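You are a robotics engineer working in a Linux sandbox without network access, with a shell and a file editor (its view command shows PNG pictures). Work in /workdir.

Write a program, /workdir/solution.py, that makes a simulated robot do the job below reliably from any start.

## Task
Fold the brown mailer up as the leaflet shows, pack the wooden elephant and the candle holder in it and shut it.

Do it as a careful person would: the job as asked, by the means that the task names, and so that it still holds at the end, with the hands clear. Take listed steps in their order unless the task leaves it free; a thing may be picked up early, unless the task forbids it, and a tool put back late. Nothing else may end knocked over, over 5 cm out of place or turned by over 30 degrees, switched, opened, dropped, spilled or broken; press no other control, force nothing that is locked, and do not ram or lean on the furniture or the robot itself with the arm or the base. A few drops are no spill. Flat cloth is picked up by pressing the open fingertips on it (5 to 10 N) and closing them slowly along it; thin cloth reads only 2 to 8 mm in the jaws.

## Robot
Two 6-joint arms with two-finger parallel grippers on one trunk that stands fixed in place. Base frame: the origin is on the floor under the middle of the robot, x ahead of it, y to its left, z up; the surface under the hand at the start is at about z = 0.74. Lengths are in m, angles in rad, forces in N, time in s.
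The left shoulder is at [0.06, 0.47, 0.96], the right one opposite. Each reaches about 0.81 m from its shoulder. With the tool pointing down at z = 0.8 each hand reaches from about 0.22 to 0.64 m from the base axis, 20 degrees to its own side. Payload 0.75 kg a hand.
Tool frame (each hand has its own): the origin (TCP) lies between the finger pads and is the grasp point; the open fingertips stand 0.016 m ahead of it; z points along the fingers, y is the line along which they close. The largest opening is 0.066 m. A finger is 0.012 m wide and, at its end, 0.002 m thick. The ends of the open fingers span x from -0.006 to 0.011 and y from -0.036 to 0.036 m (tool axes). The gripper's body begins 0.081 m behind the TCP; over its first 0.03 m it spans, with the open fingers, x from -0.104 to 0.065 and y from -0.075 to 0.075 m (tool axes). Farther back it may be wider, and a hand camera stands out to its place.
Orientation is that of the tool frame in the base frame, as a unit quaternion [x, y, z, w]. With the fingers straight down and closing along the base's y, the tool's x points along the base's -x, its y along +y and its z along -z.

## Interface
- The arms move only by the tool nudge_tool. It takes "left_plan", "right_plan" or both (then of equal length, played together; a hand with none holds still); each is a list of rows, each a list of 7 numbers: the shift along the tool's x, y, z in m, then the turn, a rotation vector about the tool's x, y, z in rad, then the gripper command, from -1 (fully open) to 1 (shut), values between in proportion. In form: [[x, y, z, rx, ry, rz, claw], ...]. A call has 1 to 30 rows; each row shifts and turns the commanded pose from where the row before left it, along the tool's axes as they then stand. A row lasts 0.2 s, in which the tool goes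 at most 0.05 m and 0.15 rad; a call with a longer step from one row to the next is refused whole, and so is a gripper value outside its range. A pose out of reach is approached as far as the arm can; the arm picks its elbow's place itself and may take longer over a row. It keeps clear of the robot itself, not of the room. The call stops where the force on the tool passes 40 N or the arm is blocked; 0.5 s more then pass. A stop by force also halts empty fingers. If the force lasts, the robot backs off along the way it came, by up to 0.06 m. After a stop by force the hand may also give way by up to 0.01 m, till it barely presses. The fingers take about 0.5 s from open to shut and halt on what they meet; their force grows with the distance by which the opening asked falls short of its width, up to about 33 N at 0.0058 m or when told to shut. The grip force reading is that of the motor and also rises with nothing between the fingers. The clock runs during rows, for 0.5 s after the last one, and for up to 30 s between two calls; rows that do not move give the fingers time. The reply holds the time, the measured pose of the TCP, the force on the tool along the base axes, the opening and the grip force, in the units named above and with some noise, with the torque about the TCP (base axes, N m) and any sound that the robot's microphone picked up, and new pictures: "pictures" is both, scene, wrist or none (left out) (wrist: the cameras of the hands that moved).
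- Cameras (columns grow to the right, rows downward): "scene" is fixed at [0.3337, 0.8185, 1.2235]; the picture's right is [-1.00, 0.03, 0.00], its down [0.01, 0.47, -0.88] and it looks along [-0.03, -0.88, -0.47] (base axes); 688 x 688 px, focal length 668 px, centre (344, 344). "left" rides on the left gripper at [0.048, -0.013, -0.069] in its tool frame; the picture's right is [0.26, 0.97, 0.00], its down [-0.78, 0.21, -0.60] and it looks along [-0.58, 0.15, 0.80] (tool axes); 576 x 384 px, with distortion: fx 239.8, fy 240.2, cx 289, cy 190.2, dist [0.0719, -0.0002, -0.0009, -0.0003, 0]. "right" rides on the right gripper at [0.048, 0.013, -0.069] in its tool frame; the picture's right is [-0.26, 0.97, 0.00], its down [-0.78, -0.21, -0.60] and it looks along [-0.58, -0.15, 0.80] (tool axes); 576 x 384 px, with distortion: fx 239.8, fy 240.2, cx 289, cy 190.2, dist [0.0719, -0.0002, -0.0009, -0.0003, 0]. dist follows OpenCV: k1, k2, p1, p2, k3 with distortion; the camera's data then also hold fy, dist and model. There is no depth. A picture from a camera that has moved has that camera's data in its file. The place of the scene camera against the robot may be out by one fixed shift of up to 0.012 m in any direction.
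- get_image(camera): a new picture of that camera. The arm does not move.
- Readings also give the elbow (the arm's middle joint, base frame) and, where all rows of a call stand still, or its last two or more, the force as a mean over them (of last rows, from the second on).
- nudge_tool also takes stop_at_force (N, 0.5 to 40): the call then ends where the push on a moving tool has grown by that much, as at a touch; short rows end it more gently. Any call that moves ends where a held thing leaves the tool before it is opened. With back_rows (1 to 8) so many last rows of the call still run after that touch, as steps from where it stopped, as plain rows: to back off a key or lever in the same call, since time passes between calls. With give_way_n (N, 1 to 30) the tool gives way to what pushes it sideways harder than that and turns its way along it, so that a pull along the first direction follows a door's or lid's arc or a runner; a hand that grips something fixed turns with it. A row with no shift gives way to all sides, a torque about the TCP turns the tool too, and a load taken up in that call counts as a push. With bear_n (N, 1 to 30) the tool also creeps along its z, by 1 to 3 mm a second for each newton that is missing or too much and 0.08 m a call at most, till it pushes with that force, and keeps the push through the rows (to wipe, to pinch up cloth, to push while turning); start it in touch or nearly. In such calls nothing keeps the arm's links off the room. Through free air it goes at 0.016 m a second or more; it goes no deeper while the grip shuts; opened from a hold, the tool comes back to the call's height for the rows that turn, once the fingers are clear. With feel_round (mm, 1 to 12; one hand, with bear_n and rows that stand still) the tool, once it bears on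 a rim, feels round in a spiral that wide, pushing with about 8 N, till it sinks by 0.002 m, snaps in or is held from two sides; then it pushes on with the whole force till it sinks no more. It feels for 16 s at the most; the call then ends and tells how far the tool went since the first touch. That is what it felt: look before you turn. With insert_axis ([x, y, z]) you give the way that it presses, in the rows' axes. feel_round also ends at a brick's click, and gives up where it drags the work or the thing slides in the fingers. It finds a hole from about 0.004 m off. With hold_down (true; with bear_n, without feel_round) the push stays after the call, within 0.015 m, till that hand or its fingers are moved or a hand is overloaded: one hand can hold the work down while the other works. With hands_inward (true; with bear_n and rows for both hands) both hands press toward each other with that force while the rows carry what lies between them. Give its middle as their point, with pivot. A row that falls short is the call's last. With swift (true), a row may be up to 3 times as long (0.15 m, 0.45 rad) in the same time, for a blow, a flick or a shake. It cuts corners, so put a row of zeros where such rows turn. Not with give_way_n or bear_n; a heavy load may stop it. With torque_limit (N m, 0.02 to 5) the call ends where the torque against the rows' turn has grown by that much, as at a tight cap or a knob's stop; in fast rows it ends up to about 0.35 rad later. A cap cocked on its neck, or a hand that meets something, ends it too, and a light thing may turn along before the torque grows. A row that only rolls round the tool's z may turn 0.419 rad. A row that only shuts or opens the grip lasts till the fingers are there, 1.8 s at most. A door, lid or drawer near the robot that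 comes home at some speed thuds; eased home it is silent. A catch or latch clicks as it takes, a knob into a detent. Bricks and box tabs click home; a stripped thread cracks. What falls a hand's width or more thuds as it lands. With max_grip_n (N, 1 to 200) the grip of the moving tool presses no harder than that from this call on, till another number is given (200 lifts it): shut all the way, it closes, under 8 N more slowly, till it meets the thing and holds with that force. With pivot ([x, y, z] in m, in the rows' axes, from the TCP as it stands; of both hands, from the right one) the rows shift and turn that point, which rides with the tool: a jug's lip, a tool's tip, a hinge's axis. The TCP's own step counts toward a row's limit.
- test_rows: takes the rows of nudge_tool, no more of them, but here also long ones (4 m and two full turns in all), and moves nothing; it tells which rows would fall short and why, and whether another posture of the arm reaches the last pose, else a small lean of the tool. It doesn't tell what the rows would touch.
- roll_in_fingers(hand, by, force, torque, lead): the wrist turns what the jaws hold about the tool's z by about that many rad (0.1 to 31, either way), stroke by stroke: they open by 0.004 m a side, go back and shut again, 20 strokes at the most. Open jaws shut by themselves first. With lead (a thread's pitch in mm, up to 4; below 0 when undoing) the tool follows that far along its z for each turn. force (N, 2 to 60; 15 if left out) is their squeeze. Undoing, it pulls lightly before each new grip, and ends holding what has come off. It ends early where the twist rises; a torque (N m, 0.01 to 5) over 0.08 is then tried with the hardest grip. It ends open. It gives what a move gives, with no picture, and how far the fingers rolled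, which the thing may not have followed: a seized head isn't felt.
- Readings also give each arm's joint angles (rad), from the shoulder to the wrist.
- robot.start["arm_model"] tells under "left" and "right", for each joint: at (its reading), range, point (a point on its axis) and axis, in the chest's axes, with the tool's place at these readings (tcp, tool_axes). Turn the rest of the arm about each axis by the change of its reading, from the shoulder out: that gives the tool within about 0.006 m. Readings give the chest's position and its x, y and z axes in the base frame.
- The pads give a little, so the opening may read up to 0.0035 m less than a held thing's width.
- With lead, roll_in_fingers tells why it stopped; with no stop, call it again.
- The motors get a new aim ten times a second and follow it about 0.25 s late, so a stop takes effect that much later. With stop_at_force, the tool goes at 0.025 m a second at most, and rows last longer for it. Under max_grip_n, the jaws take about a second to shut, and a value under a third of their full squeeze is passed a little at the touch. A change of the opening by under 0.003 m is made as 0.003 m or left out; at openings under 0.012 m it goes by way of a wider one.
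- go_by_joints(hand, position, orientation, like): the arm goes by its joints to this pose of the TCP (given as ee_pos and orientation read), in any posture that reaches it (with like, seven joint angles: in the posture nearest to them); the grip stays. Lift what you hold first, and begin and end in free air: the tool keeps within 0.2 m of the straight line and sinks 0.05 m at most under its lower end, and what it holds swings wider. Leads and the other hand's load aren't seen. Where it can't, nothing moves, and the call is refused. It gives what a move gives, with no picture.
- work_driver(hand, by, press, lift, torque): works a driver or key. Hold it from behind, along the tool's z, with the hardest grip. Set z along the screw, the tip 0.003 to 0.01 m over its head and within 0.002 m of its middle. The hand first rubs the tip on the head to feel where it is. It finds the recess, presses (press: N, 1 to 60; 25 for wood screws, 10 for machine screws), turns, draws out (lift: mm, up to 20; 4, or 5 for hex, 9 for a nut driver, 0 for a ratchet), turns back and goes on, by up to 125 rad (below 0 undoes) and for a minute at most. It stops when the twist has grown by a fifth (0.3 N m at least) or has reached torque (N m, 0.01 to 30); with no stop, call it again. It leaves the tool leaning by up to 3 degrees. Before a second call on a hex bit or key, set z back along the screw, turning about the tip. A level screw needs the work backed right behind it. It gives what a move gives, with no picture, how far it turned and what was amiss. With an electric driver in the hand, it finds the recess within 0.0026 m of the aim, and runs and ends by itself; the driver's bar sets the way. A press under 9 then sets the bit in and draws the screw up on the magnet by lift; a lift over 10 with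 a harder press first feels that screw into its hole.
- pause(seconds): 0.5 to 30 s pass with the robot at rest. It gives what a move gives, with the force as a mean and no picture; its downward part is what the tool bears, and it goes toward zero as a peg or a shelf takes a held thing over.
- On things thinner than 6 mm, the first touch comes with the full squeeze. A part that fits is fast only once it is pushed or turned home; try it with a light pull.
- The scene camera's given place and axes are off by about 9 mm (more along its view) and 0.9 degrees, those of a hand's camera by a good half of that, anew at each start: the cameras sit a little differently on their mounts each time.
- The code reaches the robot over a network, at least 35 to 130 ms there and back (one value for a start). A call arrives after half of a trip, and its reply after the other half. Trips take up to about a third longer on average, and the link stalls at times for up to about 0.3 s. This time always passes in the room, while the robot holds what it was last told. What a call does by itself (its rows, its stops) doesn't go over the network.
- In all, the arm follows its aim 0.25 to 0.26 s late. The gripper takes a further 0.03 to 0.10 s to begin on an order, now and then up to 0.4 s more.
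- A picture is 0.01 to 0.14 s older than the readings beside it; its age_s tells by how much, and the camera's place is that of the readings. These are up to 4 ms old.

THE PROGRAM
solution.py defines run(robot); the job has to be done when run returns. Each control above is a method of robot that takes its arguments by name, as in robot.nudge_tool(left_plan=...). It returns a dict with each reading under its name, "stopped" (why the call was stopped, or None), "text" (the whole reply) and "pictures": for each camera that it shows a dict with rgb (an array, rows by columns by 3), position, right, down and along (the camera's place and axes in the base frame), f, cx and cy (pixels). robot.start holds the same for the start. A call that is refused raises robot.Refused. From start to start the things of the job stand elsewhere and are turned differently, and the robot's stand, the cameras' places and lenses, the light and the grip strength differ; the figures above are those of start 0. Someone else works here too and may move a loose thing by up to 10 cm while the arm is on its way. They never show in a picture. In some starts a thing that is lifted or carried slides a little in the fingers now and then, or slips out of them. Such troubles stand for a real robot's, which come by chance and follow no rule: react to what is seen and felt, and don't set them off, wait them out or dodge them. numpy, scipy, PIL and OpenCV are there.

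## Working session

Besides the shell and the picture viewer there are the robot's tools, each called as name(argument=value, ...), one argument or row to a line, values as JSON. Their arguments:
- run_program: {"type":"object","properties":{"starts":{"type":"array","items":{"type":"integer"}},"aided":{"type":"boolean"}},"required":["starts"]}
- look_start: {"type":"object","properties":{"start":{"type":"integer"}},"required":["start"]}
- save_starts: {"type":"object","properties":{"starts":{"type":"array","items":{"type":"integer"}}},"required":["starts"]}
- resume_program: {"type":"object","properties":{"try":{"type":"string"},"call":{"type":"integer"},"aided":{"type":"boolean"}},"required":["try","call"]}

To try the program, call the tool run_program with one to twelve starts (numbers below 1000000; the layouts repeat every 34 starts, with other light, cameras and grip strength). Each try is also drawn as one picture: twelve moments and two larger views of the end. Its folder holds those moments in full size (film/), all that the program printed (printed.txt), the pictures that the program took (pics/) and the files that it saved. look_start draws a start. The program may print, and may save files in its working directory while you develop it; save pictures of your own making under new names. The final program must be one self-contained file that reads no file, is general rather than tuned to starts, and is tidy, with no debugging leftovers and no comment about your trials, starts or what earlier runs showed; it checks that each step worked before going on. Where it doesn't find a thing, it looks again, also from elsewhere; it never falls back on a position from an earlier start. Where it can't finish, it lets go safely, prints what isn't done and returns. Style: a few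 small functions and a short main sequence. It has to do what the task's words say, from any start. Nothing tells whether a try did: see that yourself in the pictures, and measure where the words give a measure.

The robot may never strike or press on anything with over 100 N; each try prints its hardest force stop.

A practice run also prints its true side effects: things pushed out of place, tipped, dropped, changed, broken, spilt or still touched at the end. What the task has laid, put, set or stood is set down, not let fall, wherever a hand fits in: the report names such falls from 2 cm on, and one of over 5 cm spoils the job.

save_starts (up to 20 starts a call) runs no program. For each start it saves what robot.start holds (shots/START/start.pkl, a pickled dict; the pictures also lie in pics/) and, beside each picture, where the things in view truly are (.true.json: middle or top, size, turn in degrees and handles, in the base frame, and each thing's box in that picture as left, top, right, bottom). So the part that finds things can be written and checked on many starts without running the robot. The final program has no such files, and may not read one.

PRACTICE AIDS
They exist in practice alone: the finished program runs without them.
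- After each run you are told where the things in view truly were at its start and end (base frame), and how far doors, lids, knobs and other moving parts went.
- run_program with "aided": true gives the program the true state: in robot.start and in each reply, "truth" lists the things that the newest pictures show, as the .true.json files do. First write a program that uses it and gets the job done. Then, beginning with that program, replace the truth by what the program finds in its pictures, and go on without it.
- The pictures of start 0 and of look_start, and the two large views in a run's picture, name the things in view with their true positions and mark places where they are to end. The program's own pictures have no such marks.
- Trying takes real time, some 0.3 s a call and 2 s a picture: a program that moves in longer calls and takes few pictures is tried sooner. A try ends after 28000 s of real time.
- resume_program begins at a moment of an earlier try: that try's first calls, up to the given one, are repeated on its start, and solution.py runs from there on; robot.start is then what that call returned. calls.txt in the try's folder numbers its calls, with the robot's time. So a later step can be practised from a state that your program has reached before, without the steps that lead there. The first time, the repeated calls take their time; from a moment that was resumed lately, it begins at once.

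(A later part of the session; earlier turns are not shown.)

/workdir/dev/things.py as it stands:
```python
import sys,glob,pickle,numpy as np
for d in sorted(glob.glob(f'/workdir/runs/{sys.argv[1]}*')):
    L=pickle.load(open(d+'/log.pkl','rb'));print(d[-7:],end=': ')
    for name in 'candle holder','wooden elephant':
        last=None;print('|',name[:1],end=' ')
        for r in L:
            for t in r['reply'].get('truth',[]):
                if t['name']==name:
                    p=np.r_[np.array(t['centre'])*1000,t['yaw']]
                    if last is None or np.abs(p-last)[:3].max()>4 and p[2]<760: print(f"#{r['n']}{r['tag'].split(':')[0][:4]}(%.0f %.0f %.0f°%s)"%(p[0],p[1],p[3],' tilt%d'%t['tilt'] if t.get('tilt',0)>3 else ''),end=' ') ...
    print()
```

run_program(
  starts=[13,25,14,15,16,17,18,19],
  aided=true,
)

```text
start 13: the program ran to its end; ended at 1300 s after 779 calls; force stops 0; side effects: none; picture: runs/074_start13/film.png
truly, at the start (base frame, m): brown mailer middle [0.288, 0.063, 0.741], turned -56.0 degrees; wooden elephant middle [0.381, 0.389, 0.748], turned 78.0 degrees; brown mailer inside top [0.291, 0.065, 0.743], turned -56.0 degrees; candle holder middle [0.349, -0.239, 0.75], turned -123.0 degrees; brown mailer right front ear middle [0.279, -0.082, 0.741], turned to -0.0 degrees (shut 90.0, open 0.0); brown mailer right outer wall middle [0.357, -0.04, 0.741], turned to -0.0 degrees (shut 90.0, open 0.0); brown mailer right wall top middle [0.375, -0.068, 0.741], turned to 0.0 degrees (shut 90.0, open 0.0); brown mailer front wall middle [0.214, 0.014, 0.741], turned to 0.0 degrees (shut 90.0, open 0.0); brown mailer right inner wall middle [0.394, -0.096, 0.741], turned to 0.0 degrees (shut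 90.0, open 0.0); brown mailer left lid wing middle [0.379, 0.249, 0.741], turned to 0.0 degrees (shut 90.0, open 0.0); brown mailer left back ear middle [0.298, 0.209, 0.741], turned to 0.0 degrees (shut 90.0, open 0.0); brown mailer right back ear middle [0.426, 0.015, 0.741], turned to 0.0 degrees (shut 90.0, open 0.0); brown mailer lid middle [0.436, 0.161, 0.741], turned to -0.0 degrees (shut 90.0, open 0.0); brown mailer back wall middle [0.363, 0.113, 0.741], turned to -0.0 degrees (shut 90.0, open 0.0); brown mailer left outer wall middle [0.22, 0.167, 0.741], turned to -0.0 degrees (shut 90.0, open 0.0); brown mailer left wall top middle [0.201, 0.195, 0.741], turned to 0.0 degrees (shut 90.0, open 0.0)
truly, at the end (base frame, m): brown mailer middle [0.372, -0.007, 0.741], turned -90.0 degrees; brown mailer right wall top middle [0.372, -0.097, 0.803], turned to 88.1 degrees (shut 90.0, open 0.0); brown mailer left wall top middle [0.372, 0.083, 0.803], turned to 87.4 degrees (shut 90.0, open 0.0); brown mailer right inner wall middle [0.372, -0.093, 0.773], turned to 91.2 degrees (shut 90.0, open 0.0); brown mailer left lid wing middle [0.372, 0.074, 0.778], turned to 93.0 degrees (shut 90.0, open 0.0); brown mailer left outer wall middle [0.372, 0.086, 0.772], turned to 89.6 degrees (shut 90.0, open 0.0); brown mailer left inner wall middle [0.372, 0.079, 0.773], turned to 91.9 degrees (shut 90.0, open 0.0); brown mailer lid middle [0.373, -0.007, 0.8], turned to 91.5 degrees (shut 90.0, open 0.0); brown mailer back wall middle [0.431, -0.007, 0.772], turned to 90.8 degrees (shut 90.0, open 0.0); brown mailer front wall middle [0.313, -0.007, 0.772], turned to 89.3 degrees (shut 90.0, open 0.0)
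truly, parts that move: brown mailer right front ear turns from 90 (shut) to 0 (open) degrees: -0 at the start, -0 to 150.7 on the way, 89.5 at the end; brown mailer right outer wall turns from 90 (shut) to 0 (open) degrees: -0 at the start, -0 to 90.4 on the way, 89.5 at the end; brown mailer right wall top turns from 90 (shut) to 0 (open) degrees: 0 at the start, -0.3 to 99 on the way, 88.1 at the end; brown mailer front wall turns from 90 (shut) to 0 (open) degrees: 0 at the start, 0 to 94.9 on the way, 89.3 at the end; brown mailer right inner wall turns from 90 (shut) to 0 (open) degrees: 0 at the start, 0 to 107.5 on the way, 91.2 at the end; brown mailer left lid wing turns from 90 (shut) to 0 (open) degrees: 0 at the start, -20.2 to 158.6 on the way, 93 at the end; brown mailer left back ear turns from 90 (shut) to 0 (open) degrees: 0 at the start, -42.5 to 170.8 on the way, 89.5 at the end; brown mailer right back ear turns from 90 (shut) to 0 (open) degrees: 0 at the start, -42.5 to 164.2 on the way, 89.5 at the end
The mailer is folded, packed and shut.

start 25: the program ran to its end; ended at 1321 s after 787 calls; force stops 0; side effects: none; picture: runs/074_start25/film.png
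truly, at the start (base frame, m): brown mailer middle [0.366, 0.056, 0.741], turned -55.0 degrees; wooden elephant middle [0.399, 0.365, 0.748], turned -127.0 degrees; brown mailer inside top [0.369, 0.058, 0.743], turned -55.0 degrees; candle holder middle [0.383, -0.206, 0.75], turned -73.0 degrees; brown mailer right front ear middle [0.359, -0.09, 0.741], turned to -0.0 degrees (shut 90.0, open 0.0); brown mailer right outer wall middle [0.436, -0.046, 0.741], turned to -0.0 degrees (shut 90.0, open 0.0); brown mailer left back ear middle [0.373, 0.202, 0.741], turned to 0.0 degrees (shut 90.0, open 0.0); brown mailer right wall top middle [0.456, -0.074, 0.741], turned to 0.0 degrees (shut 90.0, open 0.0); brown mailer front wall middle [0.292, 0.005, 0.741], turned to 0.0 degrees (shut 90.0, open 0.0); brown mailer right inner wall middle [0.475, -0.101, 0.741], turned to 0.0 degrees (shut 90.0, open 0.0); brown mailer left outer wall middle [0.295, 0.158, 0.741], turned to -0.0 degrees (shut 90.0, open 0.0); brown mailer left wall top middle [0.276, 0.186, 0.741], turned to 0.0 degrees (shut 90.0, open 0.0); brown mailer left inner wall middle [0.257, 0.213, 0.741], turned to 0.0 degrees (shut 90.0, open 0.0); brown mailer left lid wing middle [0.453, 0.243, 0.741], turned to 0.0 degrees (shut 90.0, open 0.0); brown mailer back wall middle [0.44, 0.107, 0.741], turned to -0.0 degrees (shut 90.0, open 0.0); brown mailer right back ear middle [0.504, 0.011, 0.741], turned to 0.0 degrees (shut 90.0, open 0.0)
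truly, at the end (base frame, m): brown mailer middle [0.367, -0.005, 0.741], turned -88.0 degrees; brown mailer right wall top middle [0.37, -0.095, 0.803], turned to 87.3 degrees (shut 90.0, open 0.0); brown mailer left wall top middle [0.364, 0.085, 0.803], turned to 86.9 degrees (shut 90.0, open 0.0); brown mailer right inner wall middle [0.37, -0.091, 0.773], turned to 92.0 degrees (shut 90.0, open 0.0); brown mailer left lid wing middle [0.364, 0.077, 0.778], turned to 90.0 degrees (shut 90.0, open 0.0); brown mailer left outer wall middle [0.363, 0.089, 0.772], turned to 89.6 degrees (shut 90.0, open 0.0); brown mailer left inner wall middle [0.364, 0.082, 0.773], turned to 92.4 degrees (shut 90.0, open 0.0); brown mailer lid middle [0.367, -0.005, 0.8], turned to 91.5 degrees (shut 90.0, open 0.0); brown mailer back wall middle [0.425, -0.003, 0.772], turned to 90.8 degrees (shut 90.0, open 0.0); brown mailer front wall middle [0.307, -0.007, 0.772], turned to 89.3 degrees (shut 90.0, open 0.0)
truly, parts that move: brown mailer right front ear turns from 90 (shut) to 0 (open) degrees: -0 at the start, -0 to 146.7 on the way, 89.5 at the end; brown mailer right outer wall turns from 90 (shut) to 0 (open) degrees: -0 at the start, -0 to 90.4 on the way, 89.6 at the end; brown mailer left back ear turns from 90 (shut) to 0 (open) degrees: 0 at the start, -44.8 to 172 on the way, 89.5 at the end; brown mailer right wall top turns from 90 (shut) to 0 (open) degrees: 0 at the start, -0.3 to 99.1 on the way, 87.3 at the end; brown mailer front wall turns from 90 (shut) to 0 (open) degrees: 0 at the start, 0 to 93.9 on the way, 89.3 at the end; brown mailer right inner wall turns from 90 (shut) to 0 (open) degrees: 0 at the start, 0 to 110.6 on the way, 92 at the end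; brown mailer left outer wall turns from 90 (shut) to 0 (open) degrees: -0 at the start, -0 to 90.4 on the way, 89.6 at the end; brown mailer left wall top turns from 90 (shut) to 0 (open) degrees: 0 at the start, -0.1 to 98.5 on the way, 86.9 at the end
The mailer is folded, packed and shut.

start 14: the program ran to its end; ended at 1370 s after 786 calls; force stops 0; side effects: none; picture: runs/074_start14/film.png
truly, at the start (base frame, m): brown mailer middle [0.319, -0.108, 0.741], turned -82.0 degrees; wooden elephant middle [0.407, 0.196, 0.748], turned -47.0 degrees; brown mailer inside top [0.323, -0.107, 0.743], turned -82.0 degrees; candle holder middle [0.444, -0.32, 0.75], turned -113.0 degrees; brown mailer left inner wall middle [0.292, 0.081, 0.741], turned to 0.0 degrees (shut 90.0, open 0.0); brown mailer left wall top middle [0.297, 0.048, 0.741], turned to 0.0 degrees (shut 90.0, open 0.0); brown mailer left back ear middle [0.39, 0.019, 0.741], turned to 0.0 degrees (shut 90.0, open 0.0); brown mailer left outer wall middle [0.302, 0.015, 0.741], turned to -0.0 degrees (shut 90.0, open 0.0); brown mailer right inner wall middle [0.346, -0.297, 0.741], turned to 0.0 degrees (shut 90.0, open 0.0); brown mailer right wall top middle [0.341, -0.264, 0.741], turned to 0.0 degrees (shut 90.0, open 0.0); brown mailer left lid wing middle [0.481, 0.02, 0.741], turned to 0.0 degrees (shut 90.0, open 0.0); brown mailer right outer wall middle [0.336, -0.231, 0.741], turned to -0.0 degrees (shut 90.0, open 0.0); brown mailer left front ear middle [0.216, -0.005, 0.741], turned to -0.0 degrees (shut 90.0, open 0.0); brown mailer right back ear middle [0.422, -0.211, 0.741], turned to 0.0 degrees (shut 90.0, open 0.0); brown mailer back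 wall middle [0.408, -0.096, 0.741], turned to -0.0 degrees (shut 90.0, open 0.0); brown mailer right front ear middle [0.248, -0.235, 0.741], turned to -0.0 degrees (shut 90.0, open 0.0)
truly, at the end (base frame, m): brown mailer middle [0.372, -0.011, 0.741], turned -90.0 degrees; brown mailer right wall top middle [0.372, -0.101, 0.803], turned to 87.9 degrees (shut 90.0, open 0.0); brown mailer left wall top middle [0.372, 0.079, 0.803], turned to 87.4 degrees (shut 90.0, open 0.0); brown mailer right lid wing middle [0.373, -0.092, 0.778], turned to 92.7 degrees (shut 90.0, open 0.0); brown mailer right outer wall middle [0.372, -0.105, 0.772], turned to 89.5 degrees (shut 90.0, open 0.0); brown mailer right inner wall middle [0.372, -0.097, 0.773], turned to 91.4 degrees (shut 90.0, open 0.0); brown mailer left outer wall middle [0.372, 0.082, 0.772], turned to 89.6 degrees (shut 90.0, open 0.0); brown mailer left inner wall middle [0.372, 0.075, 0.773], turned to 91.9 degrees (shut 90.0, open 0.0); brown mailer lid middle [0.373, -0.011, 0.8], turned to 91.4 degrees (shut 90.0, open 0.0); brown mailer back wall middle [0.431, -0.011, 0.772], turned to 90.9 degrees (shut 90.0, open 0.0); brown mailer front wall middle [0.313, -0.011, 0.772], turned to 89.3 degrees (shut 90.0, open 0.0); brown mailer tuck flap middle [0.316, -0.011, 0.771], turned to 88.1 degrees (shut 90.0, open 0.0)
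truly, parts that move: brown mailer left inner wall turns from 90 (shut) to 0 (open) degrees: 0 at the start, 0 to 107.1 on the way, 91.9 at the end; brown mailer left wall top turns from 90 (shut) to 0 (open) degrees: 0 at the start, -0.1 to 98.6 on the way, 87.4 at the end; brown mailer left back ear turns from 90 (shut) to 0 (open) degrees: 0 at the start, -47.6 to 171.8 on the way, 89.5 at the end; brown mailer left outer wall turns from 90 (shut) to 0 (open) degrees: -0 at the start, -0 to 90.4 on the way, 89.6 at the end; brown mailer right inner wall turns from 90 (shut) to 0 (open) degrees: 0 at the start, 0 to 110.5 on the way, 91.4 at the end; brown mailer right wall top turns from 90 (shut) to 0 (open) degrees: 0 at the start, -0.3 to 99.1 on the way, 87.9 at the end; brown mailer left lid wing turns from 90 (shut) to 0 (open) degrees: 0 at the start, -18.2 to 153.4 on the way, 90 at the end; brown mailer right outer wall turns from 90 (shut) to 0 (open) degrees: -0 at the start, -0 to 90.5 on the way, 89.5 at the end
pack the candle holder: the candle holder has slipped out
The mailer is folded, packed and shut.

start 15: the program ran to its end; ended at 1333 s after 774 calls; force stops 0; side effects: none; picture: runs/074_start15/film.png
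truly, at the start (base frame, m): brown mailer middle [0.286, -0.051, 0.741], turned -105.0 degrees; wooden elephant middle [0.388, 0.267, 0.748], turned 119.0 degrees; brown mailer inside top [0.29, -0.052, 0.743], turned -105.0 degrees; candle holder middle [0.39, -0.335, 0.75], turned -58.0 degrees; brown mailer left outer wall middle [0.318, 0.069, 0.741], turned to -0.0 degrees (shut 90.0, open 0.0); brown mailer left wall top middle [0.327, 0.101, 0.741], turned to 0.0 degrees (shut 90.0, open 0.0); brown mailer left front ear middle [0.231, 0.084, 0.741], turned to -0.0 degrees (shut 90.0, open 0.0); brown mailer right back ear middle [0.341, -0.186, 0.741], turned to 0.0 degrees (shut 90.0, open 0.0); brown mailer left inner wall middle [0.336, 0.133, 0.741], turned to 0.0 degrees (shut 90.0, open 0.0); brown mailer right lid wing middle [0.431, -0.199, 0.741], turned to 0.0 degrees (shut 90.0, open 0.0); brown mailer left back ear middle [0.401, 0.038, 0.741], turned to 0.0 degrees (shut 90.0, open 0.0); brown mailer right wall top middle [0.245, -0.203, 0.741], turned to 0.0 degrees (shut 90.0, open 0.0); brown mailer right outer wall middle [0.253, -0.171, 0.741], turned to -0.0 degrees (shut 90.0, open 0.0); brown mailer front wall middle [0.2, -0.028, 0.741], turned to 0.0 degrees (shut 90.0, open 0.0); brown mailer right inner wall middle [0.236, -0.236, 0.741], turned to 0.0 degrees (shut 90.0, open 0.0); brown mailer back wall middle [0.372, -0.075, 0.741], turned to -0.0 degrees (shut 90.0, open 0.0)
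truly, at the end (base frame, m): brown mailer middle [0.372, -0.01, 0.741], turned -90.0 degrees; brown mailer right wall top middle [0.372, -0.1, 0.803], turned to 88.8 degrees (shut 90.0, open 0.0); brown mailer left wall top middle [0.372, 0.08, 0.803], turned to 86.7 degrees (shut 90.0, open 0.0); brown mailer right inner wall middle [0.372, -0.096, 0.773], turned to 90.6 degrees (shut 90.0, open 0.0); brown mailer left lid wing middle [0.373, 0.07, 0.778], turned to 95.8 degrees (shut 90.0, open 0.0); brown mailer left outer wall middle [0.372, 0.084, 0.772], turned to 89.6 degrees (shut 90.0, open 0.0); brown mailer left inner wall middle [0.372, 0.077, 0.773], turned to 92.6 degrees (shut 90.0, open 0.0); brown mailer lid middle [0.373, -0.01, 0.8], turned to 91.5 degrees (shut 90.0, open 0.0); brown mailer back wall middle [0.431, -0.01, 0.772], turned to 90.8 degrees (shut 90.0, open 0.0); brown mailer front wall middle [0.313, -0.01, 0.772], turned to 89.4 degrees (shut 90.0, open 0.0)
truly, parts that move: brown mailer left outer wall turns from 90 (shut) to 0 (open) degrees: -0 at the start, -0 to 90.4 on the way, 89.6 at the end; brown mailer left wall top turns from 90 (shut) to 0 (open) degrees: 0 at the start, -0.1 to 98.5 on the way, 86.7 at the end; brown mailer left front ear turns from 90 (shut) to 0 (open) degrees: -0 at the start, -0 to 145.4 on the way, 89.5 at the end; brown mailer right back ear turns from 90 (shut) to 0 (open) degrees: 0 at the start, -44.1 to 169.4 on the way, 89.5 at the end; brown mailer left inner wall turns from 90 (shut) to 0 (open) degrees: 0 at the start, 0 to 110.2 on the way, 92.6 at the end; brown mailer right lid wing turns from 90 (shut) to 0 (open) degrees: 0 at the start, 0 to 153.1 on the way, 89.8 at the end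; brown mailer left back ear turns from 90 (shut) to 0 (open) degrees: 0 at the start, -44.1 to 168.7 on the way, 89.5 at the end; brown mailer right wall top turns from 90 (shut) to 0 (open) degrees: 0 at the start, -0.3 to 99.1 on the way, 88.8 at the end
The mailer is folded, packed and shut.

start 16: the program ran to its end; ended at 738 s after 476 calls; force stops 0; side effects: none; picture: runs/074_start16/film.png
truly, at the start (base frame, m): brown mailer middle [0.282, -0.049, 0.741], turned -114.0 degrees; wooden elephant middle [0.343, 0.301, 0.748], turned 178.0 degrees; brown mailer inside top [0.285, -0.051, 0.743], turned -114.0 degrees; candle holder middle [0.338, -0.33, 0.75], turned -110.0 degrees; brown mailer left wall top middle [0.346, 0.095, 0.741], turned to 0.0 degrees (shut 90.0, open 0.0); brown mailer left outer wall middle [0.332, 0.064, 0.741], turned to -0.0 degrees (shut 90.0, open 0.0); brown mailer left inner wall middle [0.36, 0.125, 0.741], turned to 0.0 degrees (shut 90.0, open 0.0); brown mailer left front ear middle [0.249, 0.093, 0.741], turned to -0.0 degrees (shut 90.0, open 0.0); brown mailer left back ear middle [0.41, 0.021, 0.741], turned to 0.0 degrees (shut 90.0, open 0.0); brown mailer front wall middle [0.2, -0.012, 0.741], turned to 0.0 degrees (shut 90.0, open 0.0); brown mailer back wall middle [0.363, -0.086, 0.741], turned to -0.0 degrees (shut 90.0, open 0.0); brown mailer right lid wing middle [0.401, -0.218, 0.741], turned to 0.0 degrees (shut 90.0, open 0.0); brown mailer right back ear middle [0.314, -0.191, 0.741], turned to 0.0 degrees (shut 90.0, open 0.0); brown mailer left lid wing middle [0.487, -0.027, 0.741], turned to 0.0 degrees (shut 90.0, open 0.0); brown mailer lid middle [0.443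, -0.122, 0.741], turned to -0.0 degrees (shut 90.0, open 0.0); brown mailer right outer wall middle [0.231, -0.162, 0.741], turned to -0.0 degrees (shut 90.0, open 0.0)
truly, at the end (base frame, m): brown mailer middle [0.368, -0.016, 0.741], turned -87.0 degrees; wooden elephant middle [0.306, 0.445, 0.748], turned -180.0 degrees; brown mailer inside top [0.372, -0.016, 0.743], turned -87.0 degrees; candle holder middle [0.307, -0.451, 0.75], turned -110.0 degrees; brown mailer right lid wing middle [0.447, -0.116, 0.86], turned to 0.1 degrees (shut 90.0, open 0.0); brown mailer left lid wing middle [0.427, 0.09, 0.861], turned to 24.2 degrees (shut 90.0, open 0.0); brown mailer right inner wall middle [0.378, -0.207, 0.742], turned to 0.1 degrees (shut 90.0, open 0.0); brown mailer left inner wall middle [0.357, 0.175, 0.742], turned to 0.0 degrees (shut 90.0, open 0.0); brown mailer right wall top middle [0.376, -0.173, 0.742], turned to -0.1 degrees (shut 90.0, open 0.0); brown mailer tuck flap middle [0.452, -0.011, 0.943], turned to 0.1 degrees (shut 90.0, open 0.0); brown mailer right front ear middle [0.286, -0.137, 0.742], turned to 0.7 degrees (shut 90.0, open 0.0); brown mailer left wall top middle [0.359, 0.142, 0.742], turned to -0.1 degrees (shut 90.0, open 0.0); brown mailer right outer wall middle [0.374, -0.14, 0.742], turned to 0.0 degrees (shut 90.0, open 0.0); brown mailer right back ear middle [0.445, -0.126, 0.769], turned to -18.6 degrees (shut 90.0, open 0.0); brown mailer left front ear middle [0.274, 0.092, 0.756], turned to 30.8 degrees (shut 90.0, open 0.0); brown mailer left outer wall middle [0.361, 0.108, 0.742], turned to 0.0 degrees (shut 90.0, open 0.0)
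truly, parts that move: brown mailer left wall top turns from 90 (shut) to 0 (open) degrees: 0 at the start, -0.1 to 0.2 on the way, -0.1 at the end; brown mailer left outer wall turns from 90 (shut) to 0 (open) degrees: -0 at the start, -0 to -0 on the way, 0 at the end; brown mailer left inner wall turns from 90 (shut) to 0 (open) degrees: 0 at the start, 0 to 0.1 on the way, 0 at the end; brown mailer left front ear turns from 90 (shut) to 0 (open) degrees: -0 at the start, -0 to 52.3 on the way, 30.8 at the end; brown mailer left back ear turns from 90 (shut) to 0 (open) degrees: 0 at the start, -42.7 to 0 on the way, -18.6 at the end; brown mailer front wall turns from 90 (shut) to 0 (open) degrees: 0 at the start, 0 to 2.3 on the way, 1.3 at the end; brown mailer back wall turns from 90 (shut) to 0 (open) degrees: -0 at the start, -0 to 152.5 on the way, 82.5 at the end; brown mailer right lid wing turns from 90 (shut) to 0 (open) degrees: 0 at the start, 0 to 0.1 on the way, 0.1 at the end
raise the front wall: a joint of the left arm is at its end
raise the front wall: a joint of the left arm is at its end
raise the front wall: a joint of the left arm is at its end
raise the front wall: a joint of the left arm is at its end
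raise the front wall: a joint of the left arm is at its end
Not done: raise the front wall, and all that follows it.

start 17: the program ran to its end; ended at 1367 s after 780 calls; force stops 0; side effects: none; picture: runs/074_start17/film.png
truly, at the start (base frame, m): brown mailer middle [0.295, -0.094, 0.741], turned -65.0 degrees; wooden elephant middle [0.29, 0.241, 0.748], turned 107.0 degrees; brown mailer inside top [0.299, -0.092, 0.743], turned -65.0 degrees; candle holder middle [0.289, -0.348, 0.75], turned -86.0 degrees; brown mailer left back ear middle [0.326, 0.048, 0.741], turned to 0.0 degrees (shut 90.0, open 0.0); brown mailer left lid wing middle [0.413, 0.076, 0.741], turned to 0.0 degrees (shut 90.0, open 0.0); brown mailer left wall top middle [0.229, 0.049, 0.741], turned to 0.0 degrees (shut 90.0, open 0.0); brown mailer left outer wall middle [0.243, 0.019, 0.741], turned to -0.0 degrees (shut 90.0, open 0.0); brown mailer left inner wall middle [0.215, 0.079, 0.741], turned to 0.0 degrees (shut 90.0, open 0.0); brown mailer right inner wall middle [0.375, -0.267, 0.741], turned to 0.0 degrees (shut 90.0, open 0.0); brown mailer back wall middle [0.376, -0.056, 0.741], turned to -0.0 degrees (shut 90.0, open 0.0); brown mailer right wall top middle [0.361, -0.237, 0.741], turned to 0.0 degrees (shut 90.0, open 0.0); brown mailer lid middle [0.456, -0.019, 0.741], turned to -0.0 degrees (shut 90.0, open 0.0); brown mailer right outer wall middle [0.347, -0.206, 0.741], turned to -0.0 degrees (shut 90.0, open 0.0); brown mailer right front ear middle [0.264, -0.236, 0.741], turned to -0.0 degrees (shut 90.0, open 0.0); brown mailer tuck flap middle [0.533, 0.016, 0.741], turned to -0.0 degrees (shut 90.0, open 0.0)
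truly, at the end (base frame, m): brown mailer middle [0.368, -0.007, 0.741], turned -90.0 degrees; brown mailer right wall top middle [0.369, -0.097, 0.803], turned to 87.9 degrees (shut 90.0, open 0.0); brown mailer left wall top middle [0.368, 0.083, 0.803], turned to 87.3 degrees (shut 90.0, open 0.0); brown mailer right outer wall middle [0.369, -0.1, 0.772], turned to 89.6 degrees (shut 90.0, open 0.0); brown mailer right inner wall middle [0.369, -0.093, 0.773], turned to 91.4 degrees (shut 90.0, open 0.0); brown mailer left lid wing middle [0.368, 0.076, 0.778], turned to 89.0 degrees (shut 90.0, open 0.0); brown mailer left outer wall middle [0.368, 0.087, 0.772], turned to 89.6 degrees (shut 90.0, open 0.0); brown mailer left inner wall middle [0.368, 0.08, 0.773], turned to 92.0 degrees (shut 90.0, open 0.0); brown mailer lid middle [0.369, -0.007, 0.8], turned to 91.2 degrees (shut 90.0, open 0.0); brown mailer back wall middle [0.427, -0.006, 0.772], turned to 91.1 degrees (shut 90.0, open 0.0); brown mailer front wall middle [0.309, -0.007, 0.772], turned to 89.3 degrees (shut 90.0, open 0.0)
truly, parts that move: brown mailer left back ear turns from 90 (shut) to 0 (open) degrees: 0 at the start, -37.5 to 171.5 on the way, 89.5 at the end; brown mailer left lid wing turns from 90 (shut) to 0 (open) degrees: 0 at the start, -20.2 to 150.8 on the way, 89 at the end; brown mailer left wall top turns from 90 (shut) to 0 (open) degrees: 0 at the start, -0.1 to 92.1 on the way, 87.3 at the end; brown mailer left outer wall turns from 90 (shut) to 0 (open) degrees: -0 at the start, -0 to 90.4 on the way, 89.6 at the end; brown mailer left inner wall turns from 90 (shut) to 0 (open) degrees: 0 at the start, 0 to 110.4 on the way, 92 at the end; brown mailer right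 inner wall turns from 90 (shut) to 0 (open) degrees: 0 at the start, 0 to 107.6 on the way, 91.4 at the end; brown mailer back wall turns from 90 (shut) to 0 (open) degrees: -0 at the start, -0 to 151 on the way, 91.1 at the end; brown mailer right wall top turns from 90 (shut) to 0 (open) degrees: 0 at the start, -0.3 to 99.2 on the way, 87.9 at the end
The mailer is folded, packed and shut.

start 18: the program ran to its end; ended at 1319 s after 761 calls; force stops 0; side effects: none; picture: runs/074_start18/film.png
truly, at the start (base frame, m): brown mailer middle [0.304, 0.103, 0.741], turned -67.0 degrees; wooden elephant middle [0.355, 0.383, 0.748], turned -163.0 degrees; brown mailer inside top [0.308, 0.105, 0.743], turned -67.0 degrees; candle holder middle [0.335, -0.284, 0.75], turned -98.0 degrees; brown mailer right inner wall middle [0.378, -0.073, 0.741], turned to 0.0 degrees (shut 90.0, open 0.0); brown mailer right wall top middle [0.365, -0.042, 0.741], turned to 0.0 degrees (shut 90.0, open 0.0); brown mailer right outer wall middle [0.352, -0.011, 0.741], turned to -0.0 degrees (shut 90.0, open 0.0); brown mailer right front ear middle [0.268, -0.038, 0.741], turned to -0.0 degrees (shut 90.0, open 0.0); brown mailer right back ear middle [0.43, 0.03, 0.741], turned to 0.0 degrees (shut 90.0, open 0.0); brown mailer left lid wing middle [0.428, 0.269, 0.741], turned to 0.0 degrees (shut 90.0, open 0.0); brown mailer left back ear middle [0.34, 0.244, 0.741], turned to 0.0 degrees (shut 90.0, open 0.0); brown mailer front wall middle [0.222, 0.068, 0.741], turned to 0.0 degrees (shut 90.0, open 0.0); brown mailer back wall middle [0.387, 0.138, 0.741], turned to -0.0 degrees (shut 90.0, open 0.0); brown mailer lid middle [0.468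, 0.172, 0.741], turned to -0.0 degrees (shut 90.0, open 0.0); brown mailer right lid wing middle [0.509, 0.076, 0.741], turned to 0.0 degrees (shut 90.0, open 0.0); brown mailer left inner wall middle [0.23, 0.279, 0.741], turned to 0.0 degrees (shut 90.0, open 0.0)
truly, at the end (base frame, m): brown mailer middle [0.377, -0.003, 0.741], turned -90.0 degrees; brown mailer right wall top middle [0.377, -0.093, 0.803], turned to 88.0 degrees (shut 90.0, open 0.0); brown mailer left wall top middle [0.377, 0.087, 0.803], turned to 87.6 degrees (shut 90.0, open 0.0); brown mailer right outer wall middle [0.377, -0.096, 0.772], turned to 89.5 degrees (shut 90.0, open 0.0); brown mailer right inner wall middle [0.377, -0.089, 0.773], turned to 91.3 degrees (shut 90.0, open 0.0); brown mailer left lid wing middle [0.378, 0.077, 0.778], turned to 95.0 degrees (shut 90.0, open 0.0); brown mailer left outer wall middle [0.377, 0.091, 0.772], turned to 89.5 degrees (shut 90.0, open 0.0); brown mailer left inner wall middle [0.377, 0.084, 0.773], turned to 91.7 degrees (shut 90.0, open 0.0); brown mailer lid middle [0.378, -0.003, 0.8], turned to 91.5 degrees (shut 90.0, open 0.0); brown mailer back wall middle [0.436, -0.003, 0.772], turned to 90.8 degrees (shut 90.0, open 0.0); brown mailer front wall middle [0.318, -0.003, 0.772], turned to 89.3 degrees (shut 90.0, open 0.0)
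truly, parts that move: brown mailer right inner wall turns from 90 (shut) to 0 (open) degrees: 0 at the start, 0 to 110.2 on the way, 91.3 at the end; brown mailer right wall top turns from 90 (shut) to 0 (open) degrees: 0 at the start, -0.4 to 99.2 on the way, 88 at the end; brown mailer right outer wall turns from 90 (shut) to 0 (open) degrees: -0 at the start, -0 to 90.5 on the way, 89.5 at the end; brown mailer right front ear turns from 90 (shut) to 0 (open) degrees: -0 at the start, -0 to 146.6 on the way, 89.5 at the end; brown mailer right back ear turns from 90 (shut) to 0 (open) degrees: 0 at the start, -61.1 to 172 on the way, 89.5 at the end; brown mailer left lid wing turns from 90 (shut) to 0 (open) degrees: 0 at the start, -21.7 to 161.2 on the way, 95 at the end; brown mailer left back ear turns from 90 (shut) to 0 (open) degrees: 0 at the start, -58.1 to 172 on the way, 89.5 at the end; brown mailer front wall turns from 90 (shut) to 0 (open) degrees: 0 at the start, 0 to 94.8 on the way, 89.3 at the end
The mailer is folded, packed and shut.

start 19: the program ran to its end; ended at 1059 s after 606 calls; force stops 0; side effects: none; picture: runs/074_start19/film.png
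truly, at the start (base frame, m): brown mailer middle [0.267, -0.023, 0.741], turned -125.0 degrees; wooden elephant middle [0.352, 0.285, 0.748], turned -19.0 degrees; brown mailer inside top [0.27, -0.025, 0.743], turned -125.0 degrees; candle holder middle [0.338, -0.356, 0.75], turned -96.0 degrees; brown mailer right lid wing middle [0.354, -0.21, 0.741], turned to 0.0 degrees (shut 90.0, open 0.0); brown mailer right back ear middle [0.273, -0.168, 0.741], turned to 0.0 degrees (shut 90.0, open 0.0); brown mailer lid middle [0.413, -0.124, 0.741], turned to -0.0 degrees (shut 90.0, open 0.0); brown mailer tuck flap middle [0.482, -0.172, 0.741], turned to -0.0 degrees (shut 90.0, open 0.0); brown mailer back wall middle [0.341, -0.074, 0.741], turned to -0.0 degrees (shut 90.0, open 0.0); brown mailer left front ear middle [0.261, 0.123, 0.741], turned to -0.0 degrees (shut 90.0, open 0.0); brown mailer left outer wall middle [0.338, 0.079, 0.741], turned to -0.0 degrees (shut 90.0, open 0.0); brown mailer left wall top middle [0.357, 0.107, 0.741], turned to 0.0 degrees (shut 90.0, open 0.0); brown mailer right outer wall middle [0.196, -0.124, 0.741], turned to -0.0 degrees (shut 90.0, open 0.0); brown mailer front wall middle [0.194, 0.028, 0.741], turned to 0.0 degrees (shut 90.0, open 0.0); brown mailer right wall top middle [0.177, -0.152, 0.741], turned to 0.0 degrees (shut 90.0, open 0.0); brown mailer left inner wall middle [0.376, 0.134, 0.741], turned to 0.0 degrees (shut 90.0, open 0.0)
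truly, at the end (base frame, m): brown mailer middle [0.377, 0.0, 0.741], turned -85.0 degrees; brown mailer inside top [0.381, 0.0, 0.743], turned -85.0 degrees; candle holder middle [0.31, -0.45, 0.75], turned -96.0 degrees; brown mailer right lid wing middle [0.464, -0.098, 0.859], turned to 0.1 degrees (shut 90.0, open 0.0); brown mailer left lid wing middle [0.448, 0.111, 0.859], turned to -2.8 degrees (shut 90.0, open 0.0); brown mailer left wall top middle [0.366, 0.132, 0.792], turned to 41.4 degrees (shut 90.0, open 0.0); brown mailer left inner wall middle [0.368, 0.104, 0.807], turned to 64.7 degrees (shut 90.0, open 0.0); brown mailer tuck flap middle [0.468, 0.007, 0.942], turned to 0.0 degrees (shut 90.0, open 0.0); brown mailer right front ear middle [0.328, -0.098, 0.78], turned to 80.9 degrees (shut 90.0, open 0.0); brown mailer right inner wall middle [0.392, -0.191, 0.742], turned to 0.0 degrees (shut 90.0, open 0.0); brown mailer right wall top middle [0.39, -0.157, 0.742], turned to -0.0 degrees (shut 90.0, open 0.0); brown mailer left front ear middle [0.313, 0.087, 0.781], turned to 84.5 degrees (shut 90.0, open 0.0); brown mailer left outer wall middle [0.368, 0.112, 0.765], turned to 50.3 degrees (shut 90.0, open 0.0); brown mailer right back ear middle [0.422, -0.082, 0.775], turned to 100.3 degrees (shut 90.0, open 0.0); brown mailer right outer wall middle [0.387, -0.124, 0.742], turned to 0.0 degrees (shut 90.0, open 0.0); brown mailer lid middle [0.455, 0.006, 0.858], turned to 0.5 degrees (shut 90.0, open 0.0)
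truly, parts that move: brown mailer right lid wing turns from 90 (shut) to 0 (open) degrees: 0 at the start, 0 to 0.1 on the way, 0.1 at the end; brown mailer right back ear turns from 90 (shut) to 0 (open) degrees: 0 at the start, -37.8 to 172 on the way, 100.3 at the end; brown mailer lid turns from 90 (shut) to 0 (open) degrees: -0 at the start, -0.3 to 6.4 on the way, 0.5 at the end; brown mailer tuck flap turns from 90 (shut) to 0 (open) degrees: -0 at the start, -0 to 0.1 on the way, 0 at the end; brown mailer back wall turns from 90 (shut) to 0 (open) degrees: -0 at the start, -0 to 151.1 on the way, 80.4 at the end; brown mailer left front ear turns from 90 (shut) to 0 (open) degrees: -0 at the start, -0 to 145 on the way, 84.5 at the end; brown mailer left outer wall turns from 90 (shut) to 0 (open) degrees: -0 at the start, -0 to 91.5 on the way, 50.3 at the end; brown mailer left wall top turns from 90 (shut) to 0 (open) degrees: 0 at the start, -0.1 to 78.8 on the way, 41.4 at the end
Not done: latch the left inner wall, and all that follows it.
```

```bash
cd /workdir; for r in 16 19; do echo "== $r"; grep -v 'left the tool' runs/074_start$r/out.txt | sed 's/  */ /g' | cut -c1-190; done
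```

```text
== 16
cal [0.93] [286.6 -47.9 -24.5] warp [ 5.3 0.9 -0.3] [ 1. 0.6 -0.6 -2.9 -1.1 -3.9] [-0.4 -0.6 0.1 0.3 -0.9 2.7]
#93 look q98 287 -49 -24 
#125 look q99 287 -48 -24 
#154 look q95 261 -1 -5 
#178 look q99 256 0 0 
#202 look q98 257 0 0 lw=24
#228 look q96 257 -1 -1 B=47
#252 look q95 314 0 -1 
#260 crease_back:981 |l e[14 -5 24] F[ 7 3 22] w0 || B=142 lbe=-8 rbe=-8
#278 look q98 315 1 -1 B=88 lbe=-21 rbe=-20
#302 look q98 373 1 0 
#326 look q95 372 0 0 lfe=22
>> raise the front wall: a joint of the left arm is at its end
#356 look q96 373 -2 1 F=0 lfe=29
>> raise the front wall: a joint of the left arm is at its end
#386 look q94 373 -6 1 F=1
>> raise the front wall: a joint of the left arm is at its end
#416 look q95 373 -9 2 F=1
>> raise the front wall: a joint of the left arm is at its end
#446 look q96 373 -14 3 F=1
>> raise the front wall: a joint of the left arm is at its end
#476 look q97 373 -16 3 F=1
>> Not done: raise the front wall, and all that follows it.
real time 1307 sim [738.2]
== 19
cal [0.99] [271.1 -21.9 -35.1] warp [ 4.3 0.3 -0.3] [-0.1 0.4 -0. 0.7 -1.8 3. ] [-1.3 0.4 0.3 3. -0.4 -2.9]
#93 look q93 271 -23 -35 
#125 look q94 272 -22 -35 
#154 look q95 254 3 -6 
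#178 look q99 255 0 0 
#202 look q99 254 0 0 lw=22
#228 look q98 254 -1 0 B=47
#252 look q98 313 -1 0 
#260 crease_back:981 |l e[15 -5 23] F[ 7 2 21] w0 || B=142 lbe=-7 rbe=-7
#276 look q98 312 0 1 B=88 lbe=-18 rbe=-17
#300 look q97 371 1 1 
#324 look q95 372 1 1 lfe=21
#355 look q96 374 0 -1 F=52 lfe=29
#367 look q97 387 -2 0 F=91
#383 look q98 388 -3 -1 B=72 rbe=101
#399 look q99 388 -4 0 rfe=85
#411 look q98 396 -4 -3 F=52
#423 look q96 399 0 0 F=80
#439 look q96 395 -1 -1 B=63 lbe=100
#455 look q97 394 -1 0 lfe=85
#469 look q97 391 -1 0 B=87 lw=-4
#487 look q92 391 -1 -1 lo=51 lt=46
#510 look q94 385 0 2 lbe=100/89 lo=52 lt=24 li=79/64
#533 look q95 382 1 2 lbe=100/89 lo=51 li=78/66
#556 look q96 381 2 3 lbe=100/89 lo=51 li=76/66
#579 look q95 380 2 3 lbe=100/90 lo=51 li=78/66
#602 look q96 379 2 3 lbe=100/89 lo=50 li=79/66
>> Not done: latch the left inner wall, and all that follows it.
real time 2510 sim [1059.3]
```

```bash
cd /workdir; for r in 13 25 14 15 17 18; do echo "== $r"; grep -v 'left the tool' runs/074_start$r/out.txt | grep -v 'look q\(8[2-9]\|9[0-9]\|100\) [^/]*$' | sed 's/  */ /g' | cut -c1-150; done
```

```text
== 13
cal [0.98] [293. 60.6 33.6] warp [ 4.8 -2.8 0. ] [-0.9 -0.1 -0.3 2.4 -0.2 -2.1] [ 0.9 0.1 0. -2.8 -2. -2.1]
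#259 crease_back:981 |l e[16 -6 24] F[ 2 6 25] w0 || B=142 lbe=-8 rbe=-8
#499 roll_side:1104 |l e[-2 2 -2] F[-10 9 29] w0 heard: click, click || lt=88 li=92
#510 look q93 387 0 0 lo=82 lt=98/88 li=88/92
#563 roll_side:1101 |r e[-2 1 1] F[-7 -6 14] w9 heard: click, click || rt=80 ri=100
#577 look q90 386 0 0 ro=82 rt=96/88 ri=90
#739 look q93 377 -6 0 lw=89/93
#779 look q88 376 -9 0 lid=85/92 tk=82/88
>> The mailer is folded, packed and shut.
real time 2990 sim [1299.8]
== 25
cal [0.99] [370.6 52.2 34.1] warp [ 4.3 -3.5 -0.5] [ 0.1 0.5 -0.4 1.6 -2. 2.1] [-0.6 0.4 -0.9 0.2 2. -2.6]
#263 crease_back:981 |l e[13 -5 26] F[ 1 7 24] w0 || B=142 lbe=-8 rbe=-8
#501 roll_side:1101 |l e[0 1 2] F[-1 1 11] w9 heard: click, click || lt=81 li=99
#515 look q91 390 1 0 lo=90 lt=91/87 li=95/92
#568 roll_side:1101 |r e[-1 -1 1] F[-5 -8 14] w9 heard: click, click || rt=81 ri=100
#582 look q92 384 3 1 ro=82 rt=100/87 ri=86/92
#787 look q87 370 -9 1 lid=86/92 tk=79/88
>> The mailer is folded, packed and shut.
real time 3132 sim [1321.4]
== 14
cal [0.98] [ 320.5 -106.8 7.9] warp [ 1.5 1.2 -0. ] [ 1.1 0.1 -0.4 -3.7 -0.2 -2.1] [-0.2 0.3 0.2 0.5 -0.5 -3.2]
#238 crease_back:981 |l e[14 -4 26] F[ 6 6 24] w0 || B=142 lbe=-9 rbe=-9
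#474 roll_side:1101 |l e[1 3 0] F[-7 13 20] w9 heard: click, click || lt=81 li=100
#488 look q93 391 1 -2 lo=82 lt=98/87 li=88/92
#542 roll_side:1101 |r e[0 0 2] F[-5 -5 17] w9 heard: click, click || rt=81 ri=100
#556 look q91 385 0 0 ro=82 rt=99/88 ri=87/91
>> pack the candle holder: the candle holder has slipped out
#747 look q93 374 -5 -1 lw=86/90
#786 look q88 373 -10 0 lid=85/91 tk=80/88
>> The mailer is folded, packed and shut.
real time 3230 sim [1370.0]
== 15
cal [0.97] [286.6 -47.7 -15. ] warp [0.6 3.7 0.2] [ 0.4 0.3 -0.7 -2. 1.3 -0.5] [ 0. -0.2 -0.1 0.8 -0.5 2.6]
#236 crease_back:981 |l e[15 -5 24] F[ 8 1 22] w0 || B=142 lbe=-8 rbe=-8
#252 look q96 312 1 -2 B=88 lbe=-22/-20 rbe=-22
#473 roll_side:1101 |l e[0 1 0] F[-4 5 15] w9 heard: click, click || lt=80 li=100
#487 look q92 388 2 0 lo=82 lt=98/87 li=88/92
#540 roll_side:1101 |r e[0 0 1] F[-4 -6 12] w9 heard: click, click || rt=81 ri=99
#554 look q92 386 1 1 ro=82 rt=97/89 ri=89
#716 look q87 377 -5 -1 lw=71/90
#734 look q86 376 -5 -1 lw=93/96
#774 look q89 373 -6 0 lid=85/92 tk=80/88
>> The mailer is folded, packed and shut.
real time 3123 sim [1333.2]
== 17
cal [0.98] [294.2 -93.9 25.1] warp [-1.3 0.1 0.3] [-0.4 0.2 0. 0.5 1.3 2.4] [ 0. 0.4 -0.4 0.2 0.4 0.2]
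#139 drag:817 |l e[2 5 0] F[ 5 -11 5] w0 |r e[-12 5 0] F[1 2 0] w0 || 
#260 crease_back:981 |l e[14 -5 23] F[ 7 3 22] w0 || B=141 lbe=-7 rbe=-7
#500 roll_side:1104 |l e[-3 2 -3] F[-6 3 23] w0 heard: click, click || B=88 lt=89 li=92
#511 look q94 388 -1 -1 lo=82 lt=95/88 li=91
#564 roll_side:1101 |r e[-1 0 1] F[-5 -7 16] w9 heard: click, click || rt=80 ri=100
#578 look q92 386 1 1 ro=82 rt=97/88 ri=90
#678 look q88 378 1 0 rw=92/95
#722 look q81 371 -3 0 tk=62
#780 look q89 367 -6 0 lid=86/91 tk=78/88
>> The mailer is folded, packed and shut.
real time 3258 sim [1367.1]
== 18
cal [0.98] [305.4 102.1 23. ] warp [ 1.7 -0.9 0.2] [-0.6 0.3 0.1 0.7 0.2 0.2] [ 0.8 0.5 -0. -2.2 -1. -0.8]
#238 crease_back:981 |l e[13 -4 28] F[ 4 9 29] w0 || B=143 lbe=-9 rbe=-9
#475 roll_side:1101 |l e[2 3 1] F[-3 8 17] w9 heard: click, click || lt=80 li=100
#489 look q91 390 2 0 lo=89 lt=90 li=97/92
#543 roll_side:1101 |r e[ 0 -1 0] F[-6 -8 18] w9 heard: click, click || rt=80 ri=100
#557 look q88 384 1 0 ro=82/90 rt=97/88 ri=89
#721 look q86 376 2 0 E[0 2 0] lw=92/95
#761 look q89 378 -3 0 lid=88/92 tk=78/88
>> The mailer is folded, packed and shut.
real time 3032 sim [1319.2]
```

```bash
cd /workdir; python dev/things.py 074 | sed 's/#[0-9]*\(hold\|fold\|shut\|look\)([^)]*) //g' | cut -c1-260; sed -n '/^#469 look q/,/^#525/p' runs/074_start19/all.txt | grep -v '^#[0-9]* look:' | sed 's/  */ /g' | cut -c1-200; echo; sed -n '/^#487 look q/,/^#510/p' runs/074_start13/all.txt | grep -v '^#[0-9]* look:' | sed 's/  */ /g' | cut -c1-200
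```

```text
start13: | c #1surv(349 -239 -123°) #79set_(349 -242 -124°) #80set_(307 -449 -124°) #605lowe(384 -26 15°) | w #1surv(381 389 78°) #111set_(379 389 78°) #112set_(304 452 78°) #633lowe(382 41 1°) 
start14: | c #1surv(444 -320 -113°) #79set_(444 -321 -114°) #80set_(312 -451 -113°) #582pack(303 -437 -111°) #612lowe(382 -30 29°) | w #1surv(407 196 -47°) #111set_(410 198 -50°) #112set_(312 450 -50°) #640lowe(385 29 -180°) 
start15: | c #1surv(390 -335 -58°) #79set_(389 -337 -59°) #80set_(308 -452 -59°) #582lowe(388 -31 81°) | w #1surv(388 267 119°) #111set_(383 265 119°) #112set_(308 445 119°) #610lowe(384 38 3°) 
start16: | c #1surv(338 -330 -110°) #79set_(339 -332 -110°) #80set_(307 -451 -110°) | w #1surv(343 301 178°) #111set_(345 297 -178°) #112set_(306 444 -179°) 
start17: | c #1surv(289 -348 -86°) #79set_(288 -349 -86°) #80set_(312 -452 -87°) #606lowe(390 -29 53°) | w #1surv(290 241 107°) #111set_(285 242 108°) #112set_(313 450 108°) #634lowe(386 42 2°) 
start18: | c #1surv(335 -284 -98°) #83set_(307 -449 -98°) #585lowe(385 -21 41°) | w #1surv(355 383 -163°) #114set_(356 381 -161°) #115set_(310 447 -161°) #614lowe(380 41 3°) 
start19: | c #1surv(338 -356 -96°) #79set_(339 -357 -96°) #80set_(310 -449 -97°) | w #1surv(352 285 -19°) #110pick(354 290 -20°) #111set_(353 291 -19°) #112set_(307 455 -20°) 
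start25: | c #1surv(383 -206 -73°) #83set_(313 -447 -72°) #610lowe(382 -23 72°) | w #1surv(399 365 -127°) #114set_(401 361 -128°) #115set_(307 450 -128°) #641lowe(379 40 -176°) 
#469 look q97 391 -1 0 B=87 lw=-4
#470 raise_side:1070 || 
#471 raise_side:1070 || 
#472 raise_side:1071 |r e[ 1 0 -1] F[ 0 -1 -5] w3 || F=78 B=85
#473 raise_side:1072 |l e[-3 2 -1] F[-6 4 5] w66 || lo=3
#474 raise_side:1073 |r e[0 2 4] F[ 3 4 16] w4 || F=82 lt=3
#475 raise_side:1074 |l e[-1 0 -1] F[-7 7 3] w66 || lfe=88 lo=85 lt=6 li=5
#476 raise_side:1075 |l e[ 1 -2 4] F[-3 4 7] w66 || lfe=99 lo=92 lt=78 li=19
#477 raise_side:1076 || 
#478 raise_side:1077 |l e[ 1 -1 0] F[ 8 -3 -8] w66 || lfe=84 lo=51 lt=44 li=8
#479 raise_side:1078 || 
#487 look q92 391 -1 -1 lo=51 lt=46
#488 roll_side:1093 || 
#489 roll_side:1093 || 
#490 roll_side:1094 |l e[-4 1 0] F[-7 5 4] w59 || 
#491 roll_side:1095 |l e[-4 -2 4] F[-6 7 3] w40 || lfe=89 lbe=90 lo=88 lt=79 li=73
#492 roll_side:1095 |l e[-2 -2 2] F[-5 8 4] w36 || li=76
#493 roll_side:1097 |l e[-1 2 0] F[ 3 -13 -5] w16 || lt=69 li=110
#494 roll_side:1099 |l e[-1 0 0] F[ 0 -3 0] w8 || 
#495 roll_side:1100 |l e[ 0 -1 1] F[ 1 -5 0] w9 || 
#496 roll_side:1101 |l e[-1 -1 0] F[-3 3 11] w9 || 
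#497 roll_side:1102 |l e[ 1 1 -1] F[ 5 -7 -6] w23 || 
#498 roll_side:1103 |l e[-2 1 0] F[-8 4 6] w0 || lfe=85 lo=51 lt=46 li=66
#499 roll_side:1104 |l e[-2 -1 0] F[-3 -1 21] w0 || lfe=88 lt=38 li=81
#500 roll_side:1105 |l e[ 1 0 -1] F[ 7 -6 -6] w0 || lfe=85 lt=42 li=64
#501 roll_side:1106 || 
#510 look q94 385 0 2 lbe=100/89 lo=52 lt=24 li=79/64
#511 roll_side:1093 || 
#512 roll_side:1093 || 
#513 roll_side:1094 |l e[-2 2 -1] F[-6 4 6] w59 || 
#514 roll_side:1095 |l e[-4 -2 3] F[-5 8 4] w41 || lfe=89 lo=88 lt=59 li=92
#515 roll_side:1095 |l e[-2 -1 0] F[-6 9 3] w36 || li=95
#516 roll_side:1097 |l e[ 1 4 -1] F[ 4 -16 -6] w17 || lt=70 li=110
#517 roll_side:1099 |l e[ 0 0 -1] F[ 5 -9 -2] w8 || 
#518 roll_side:1100 |l e[ 0 1 -1] F[ 4 -9 -1] w9 || 
#519 roll_side:1101 |l e[ 0 0 -1] F[-3 4 11] w9 || 
#520 roll_side:1102 |l e[ 0 2 -1] F[ 4 -7 -8] w23 || li=107
#521 roll_side:1103 |l e[-2 1 1] F[-7 3 5] w0 || lfe=85 lo=52 lt=45 li=66
#522 roll_side:1104 |l e[-3 0 0] F[-4 0 21] w0 || lfe=88 lt=41 li=78
#523 roll_side:1105 |l e[-1 1 -2] F[ 8 -5 -8] w0 || lfe=85 li=66
#524 roll_side:1106 || 
```

```bash
cd /workdir; sed -n '/^#326 look q/,/^#356/p' runs/074_start16/all.txt | grep -v '^#[0-9]* look:' | sed 's/  */ /g' | cut -c1-200; ls runs/074_start19/film
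```

```text
#326 look q95 372 0 0 lfe=22
#327 pinned:793 || 
#328 pinned:793 || 
#329 pinned:793 |r e[0 2 0] F[-6 -9 1] w0 || 
#330 bear_down:779 |r e[0 1 2] F[ -5 -10 11] w0 || 
#331 bear_down:783 |r e[0 0 0] F[-4 -7 17] w0 || 
#332 raise_front:1001 || 
#333 raise_front:1001 || 
#334 raise_front:1001 |l e[-1 0 0] F[-1 -1 2] w44 || 
#335 raise_front:1003 |l e[-1 3 2] F[-4 5 0] w44 || lfe=32
#336 raise_front:1004 |l e[-1 -1 0] F[ 0 -3 2] w2 || lfe=43
>> raise the front wall: a joint of the left arm is at its end
#337 withdraw:908 |l e[-2 -1 0] F[-1 -1 1] w12 || lfe=34
#338 withdraw:908 |l e[ 0 -1 -1] F[ 6 -6 -6] w12 || lfe=29
#339 withdraw:908 |l e[-1 2 -2] F[ 2 0 -5] w12 || 
#340 withdraw:910 || 
#341 withdraw:908 |r e[0 3 1] F[-8 -9 4] w10 || 
#342 withdraw:908 |r e[1 0 1] F[ 6 8 -4] w10 || 
#343 withdraw:908 |r e[0 0 2] F[ 0 -1 -6] w10 || 
#344 withdraw:910 || 
00_0s.png
01_34s.png
02_74s.png
03_128s.png
04_177s.png
05_249s.png
06_345s.png
07_480s.png
08_629s.png
09_781s.png
10_917s.png
11_1059s.png
```

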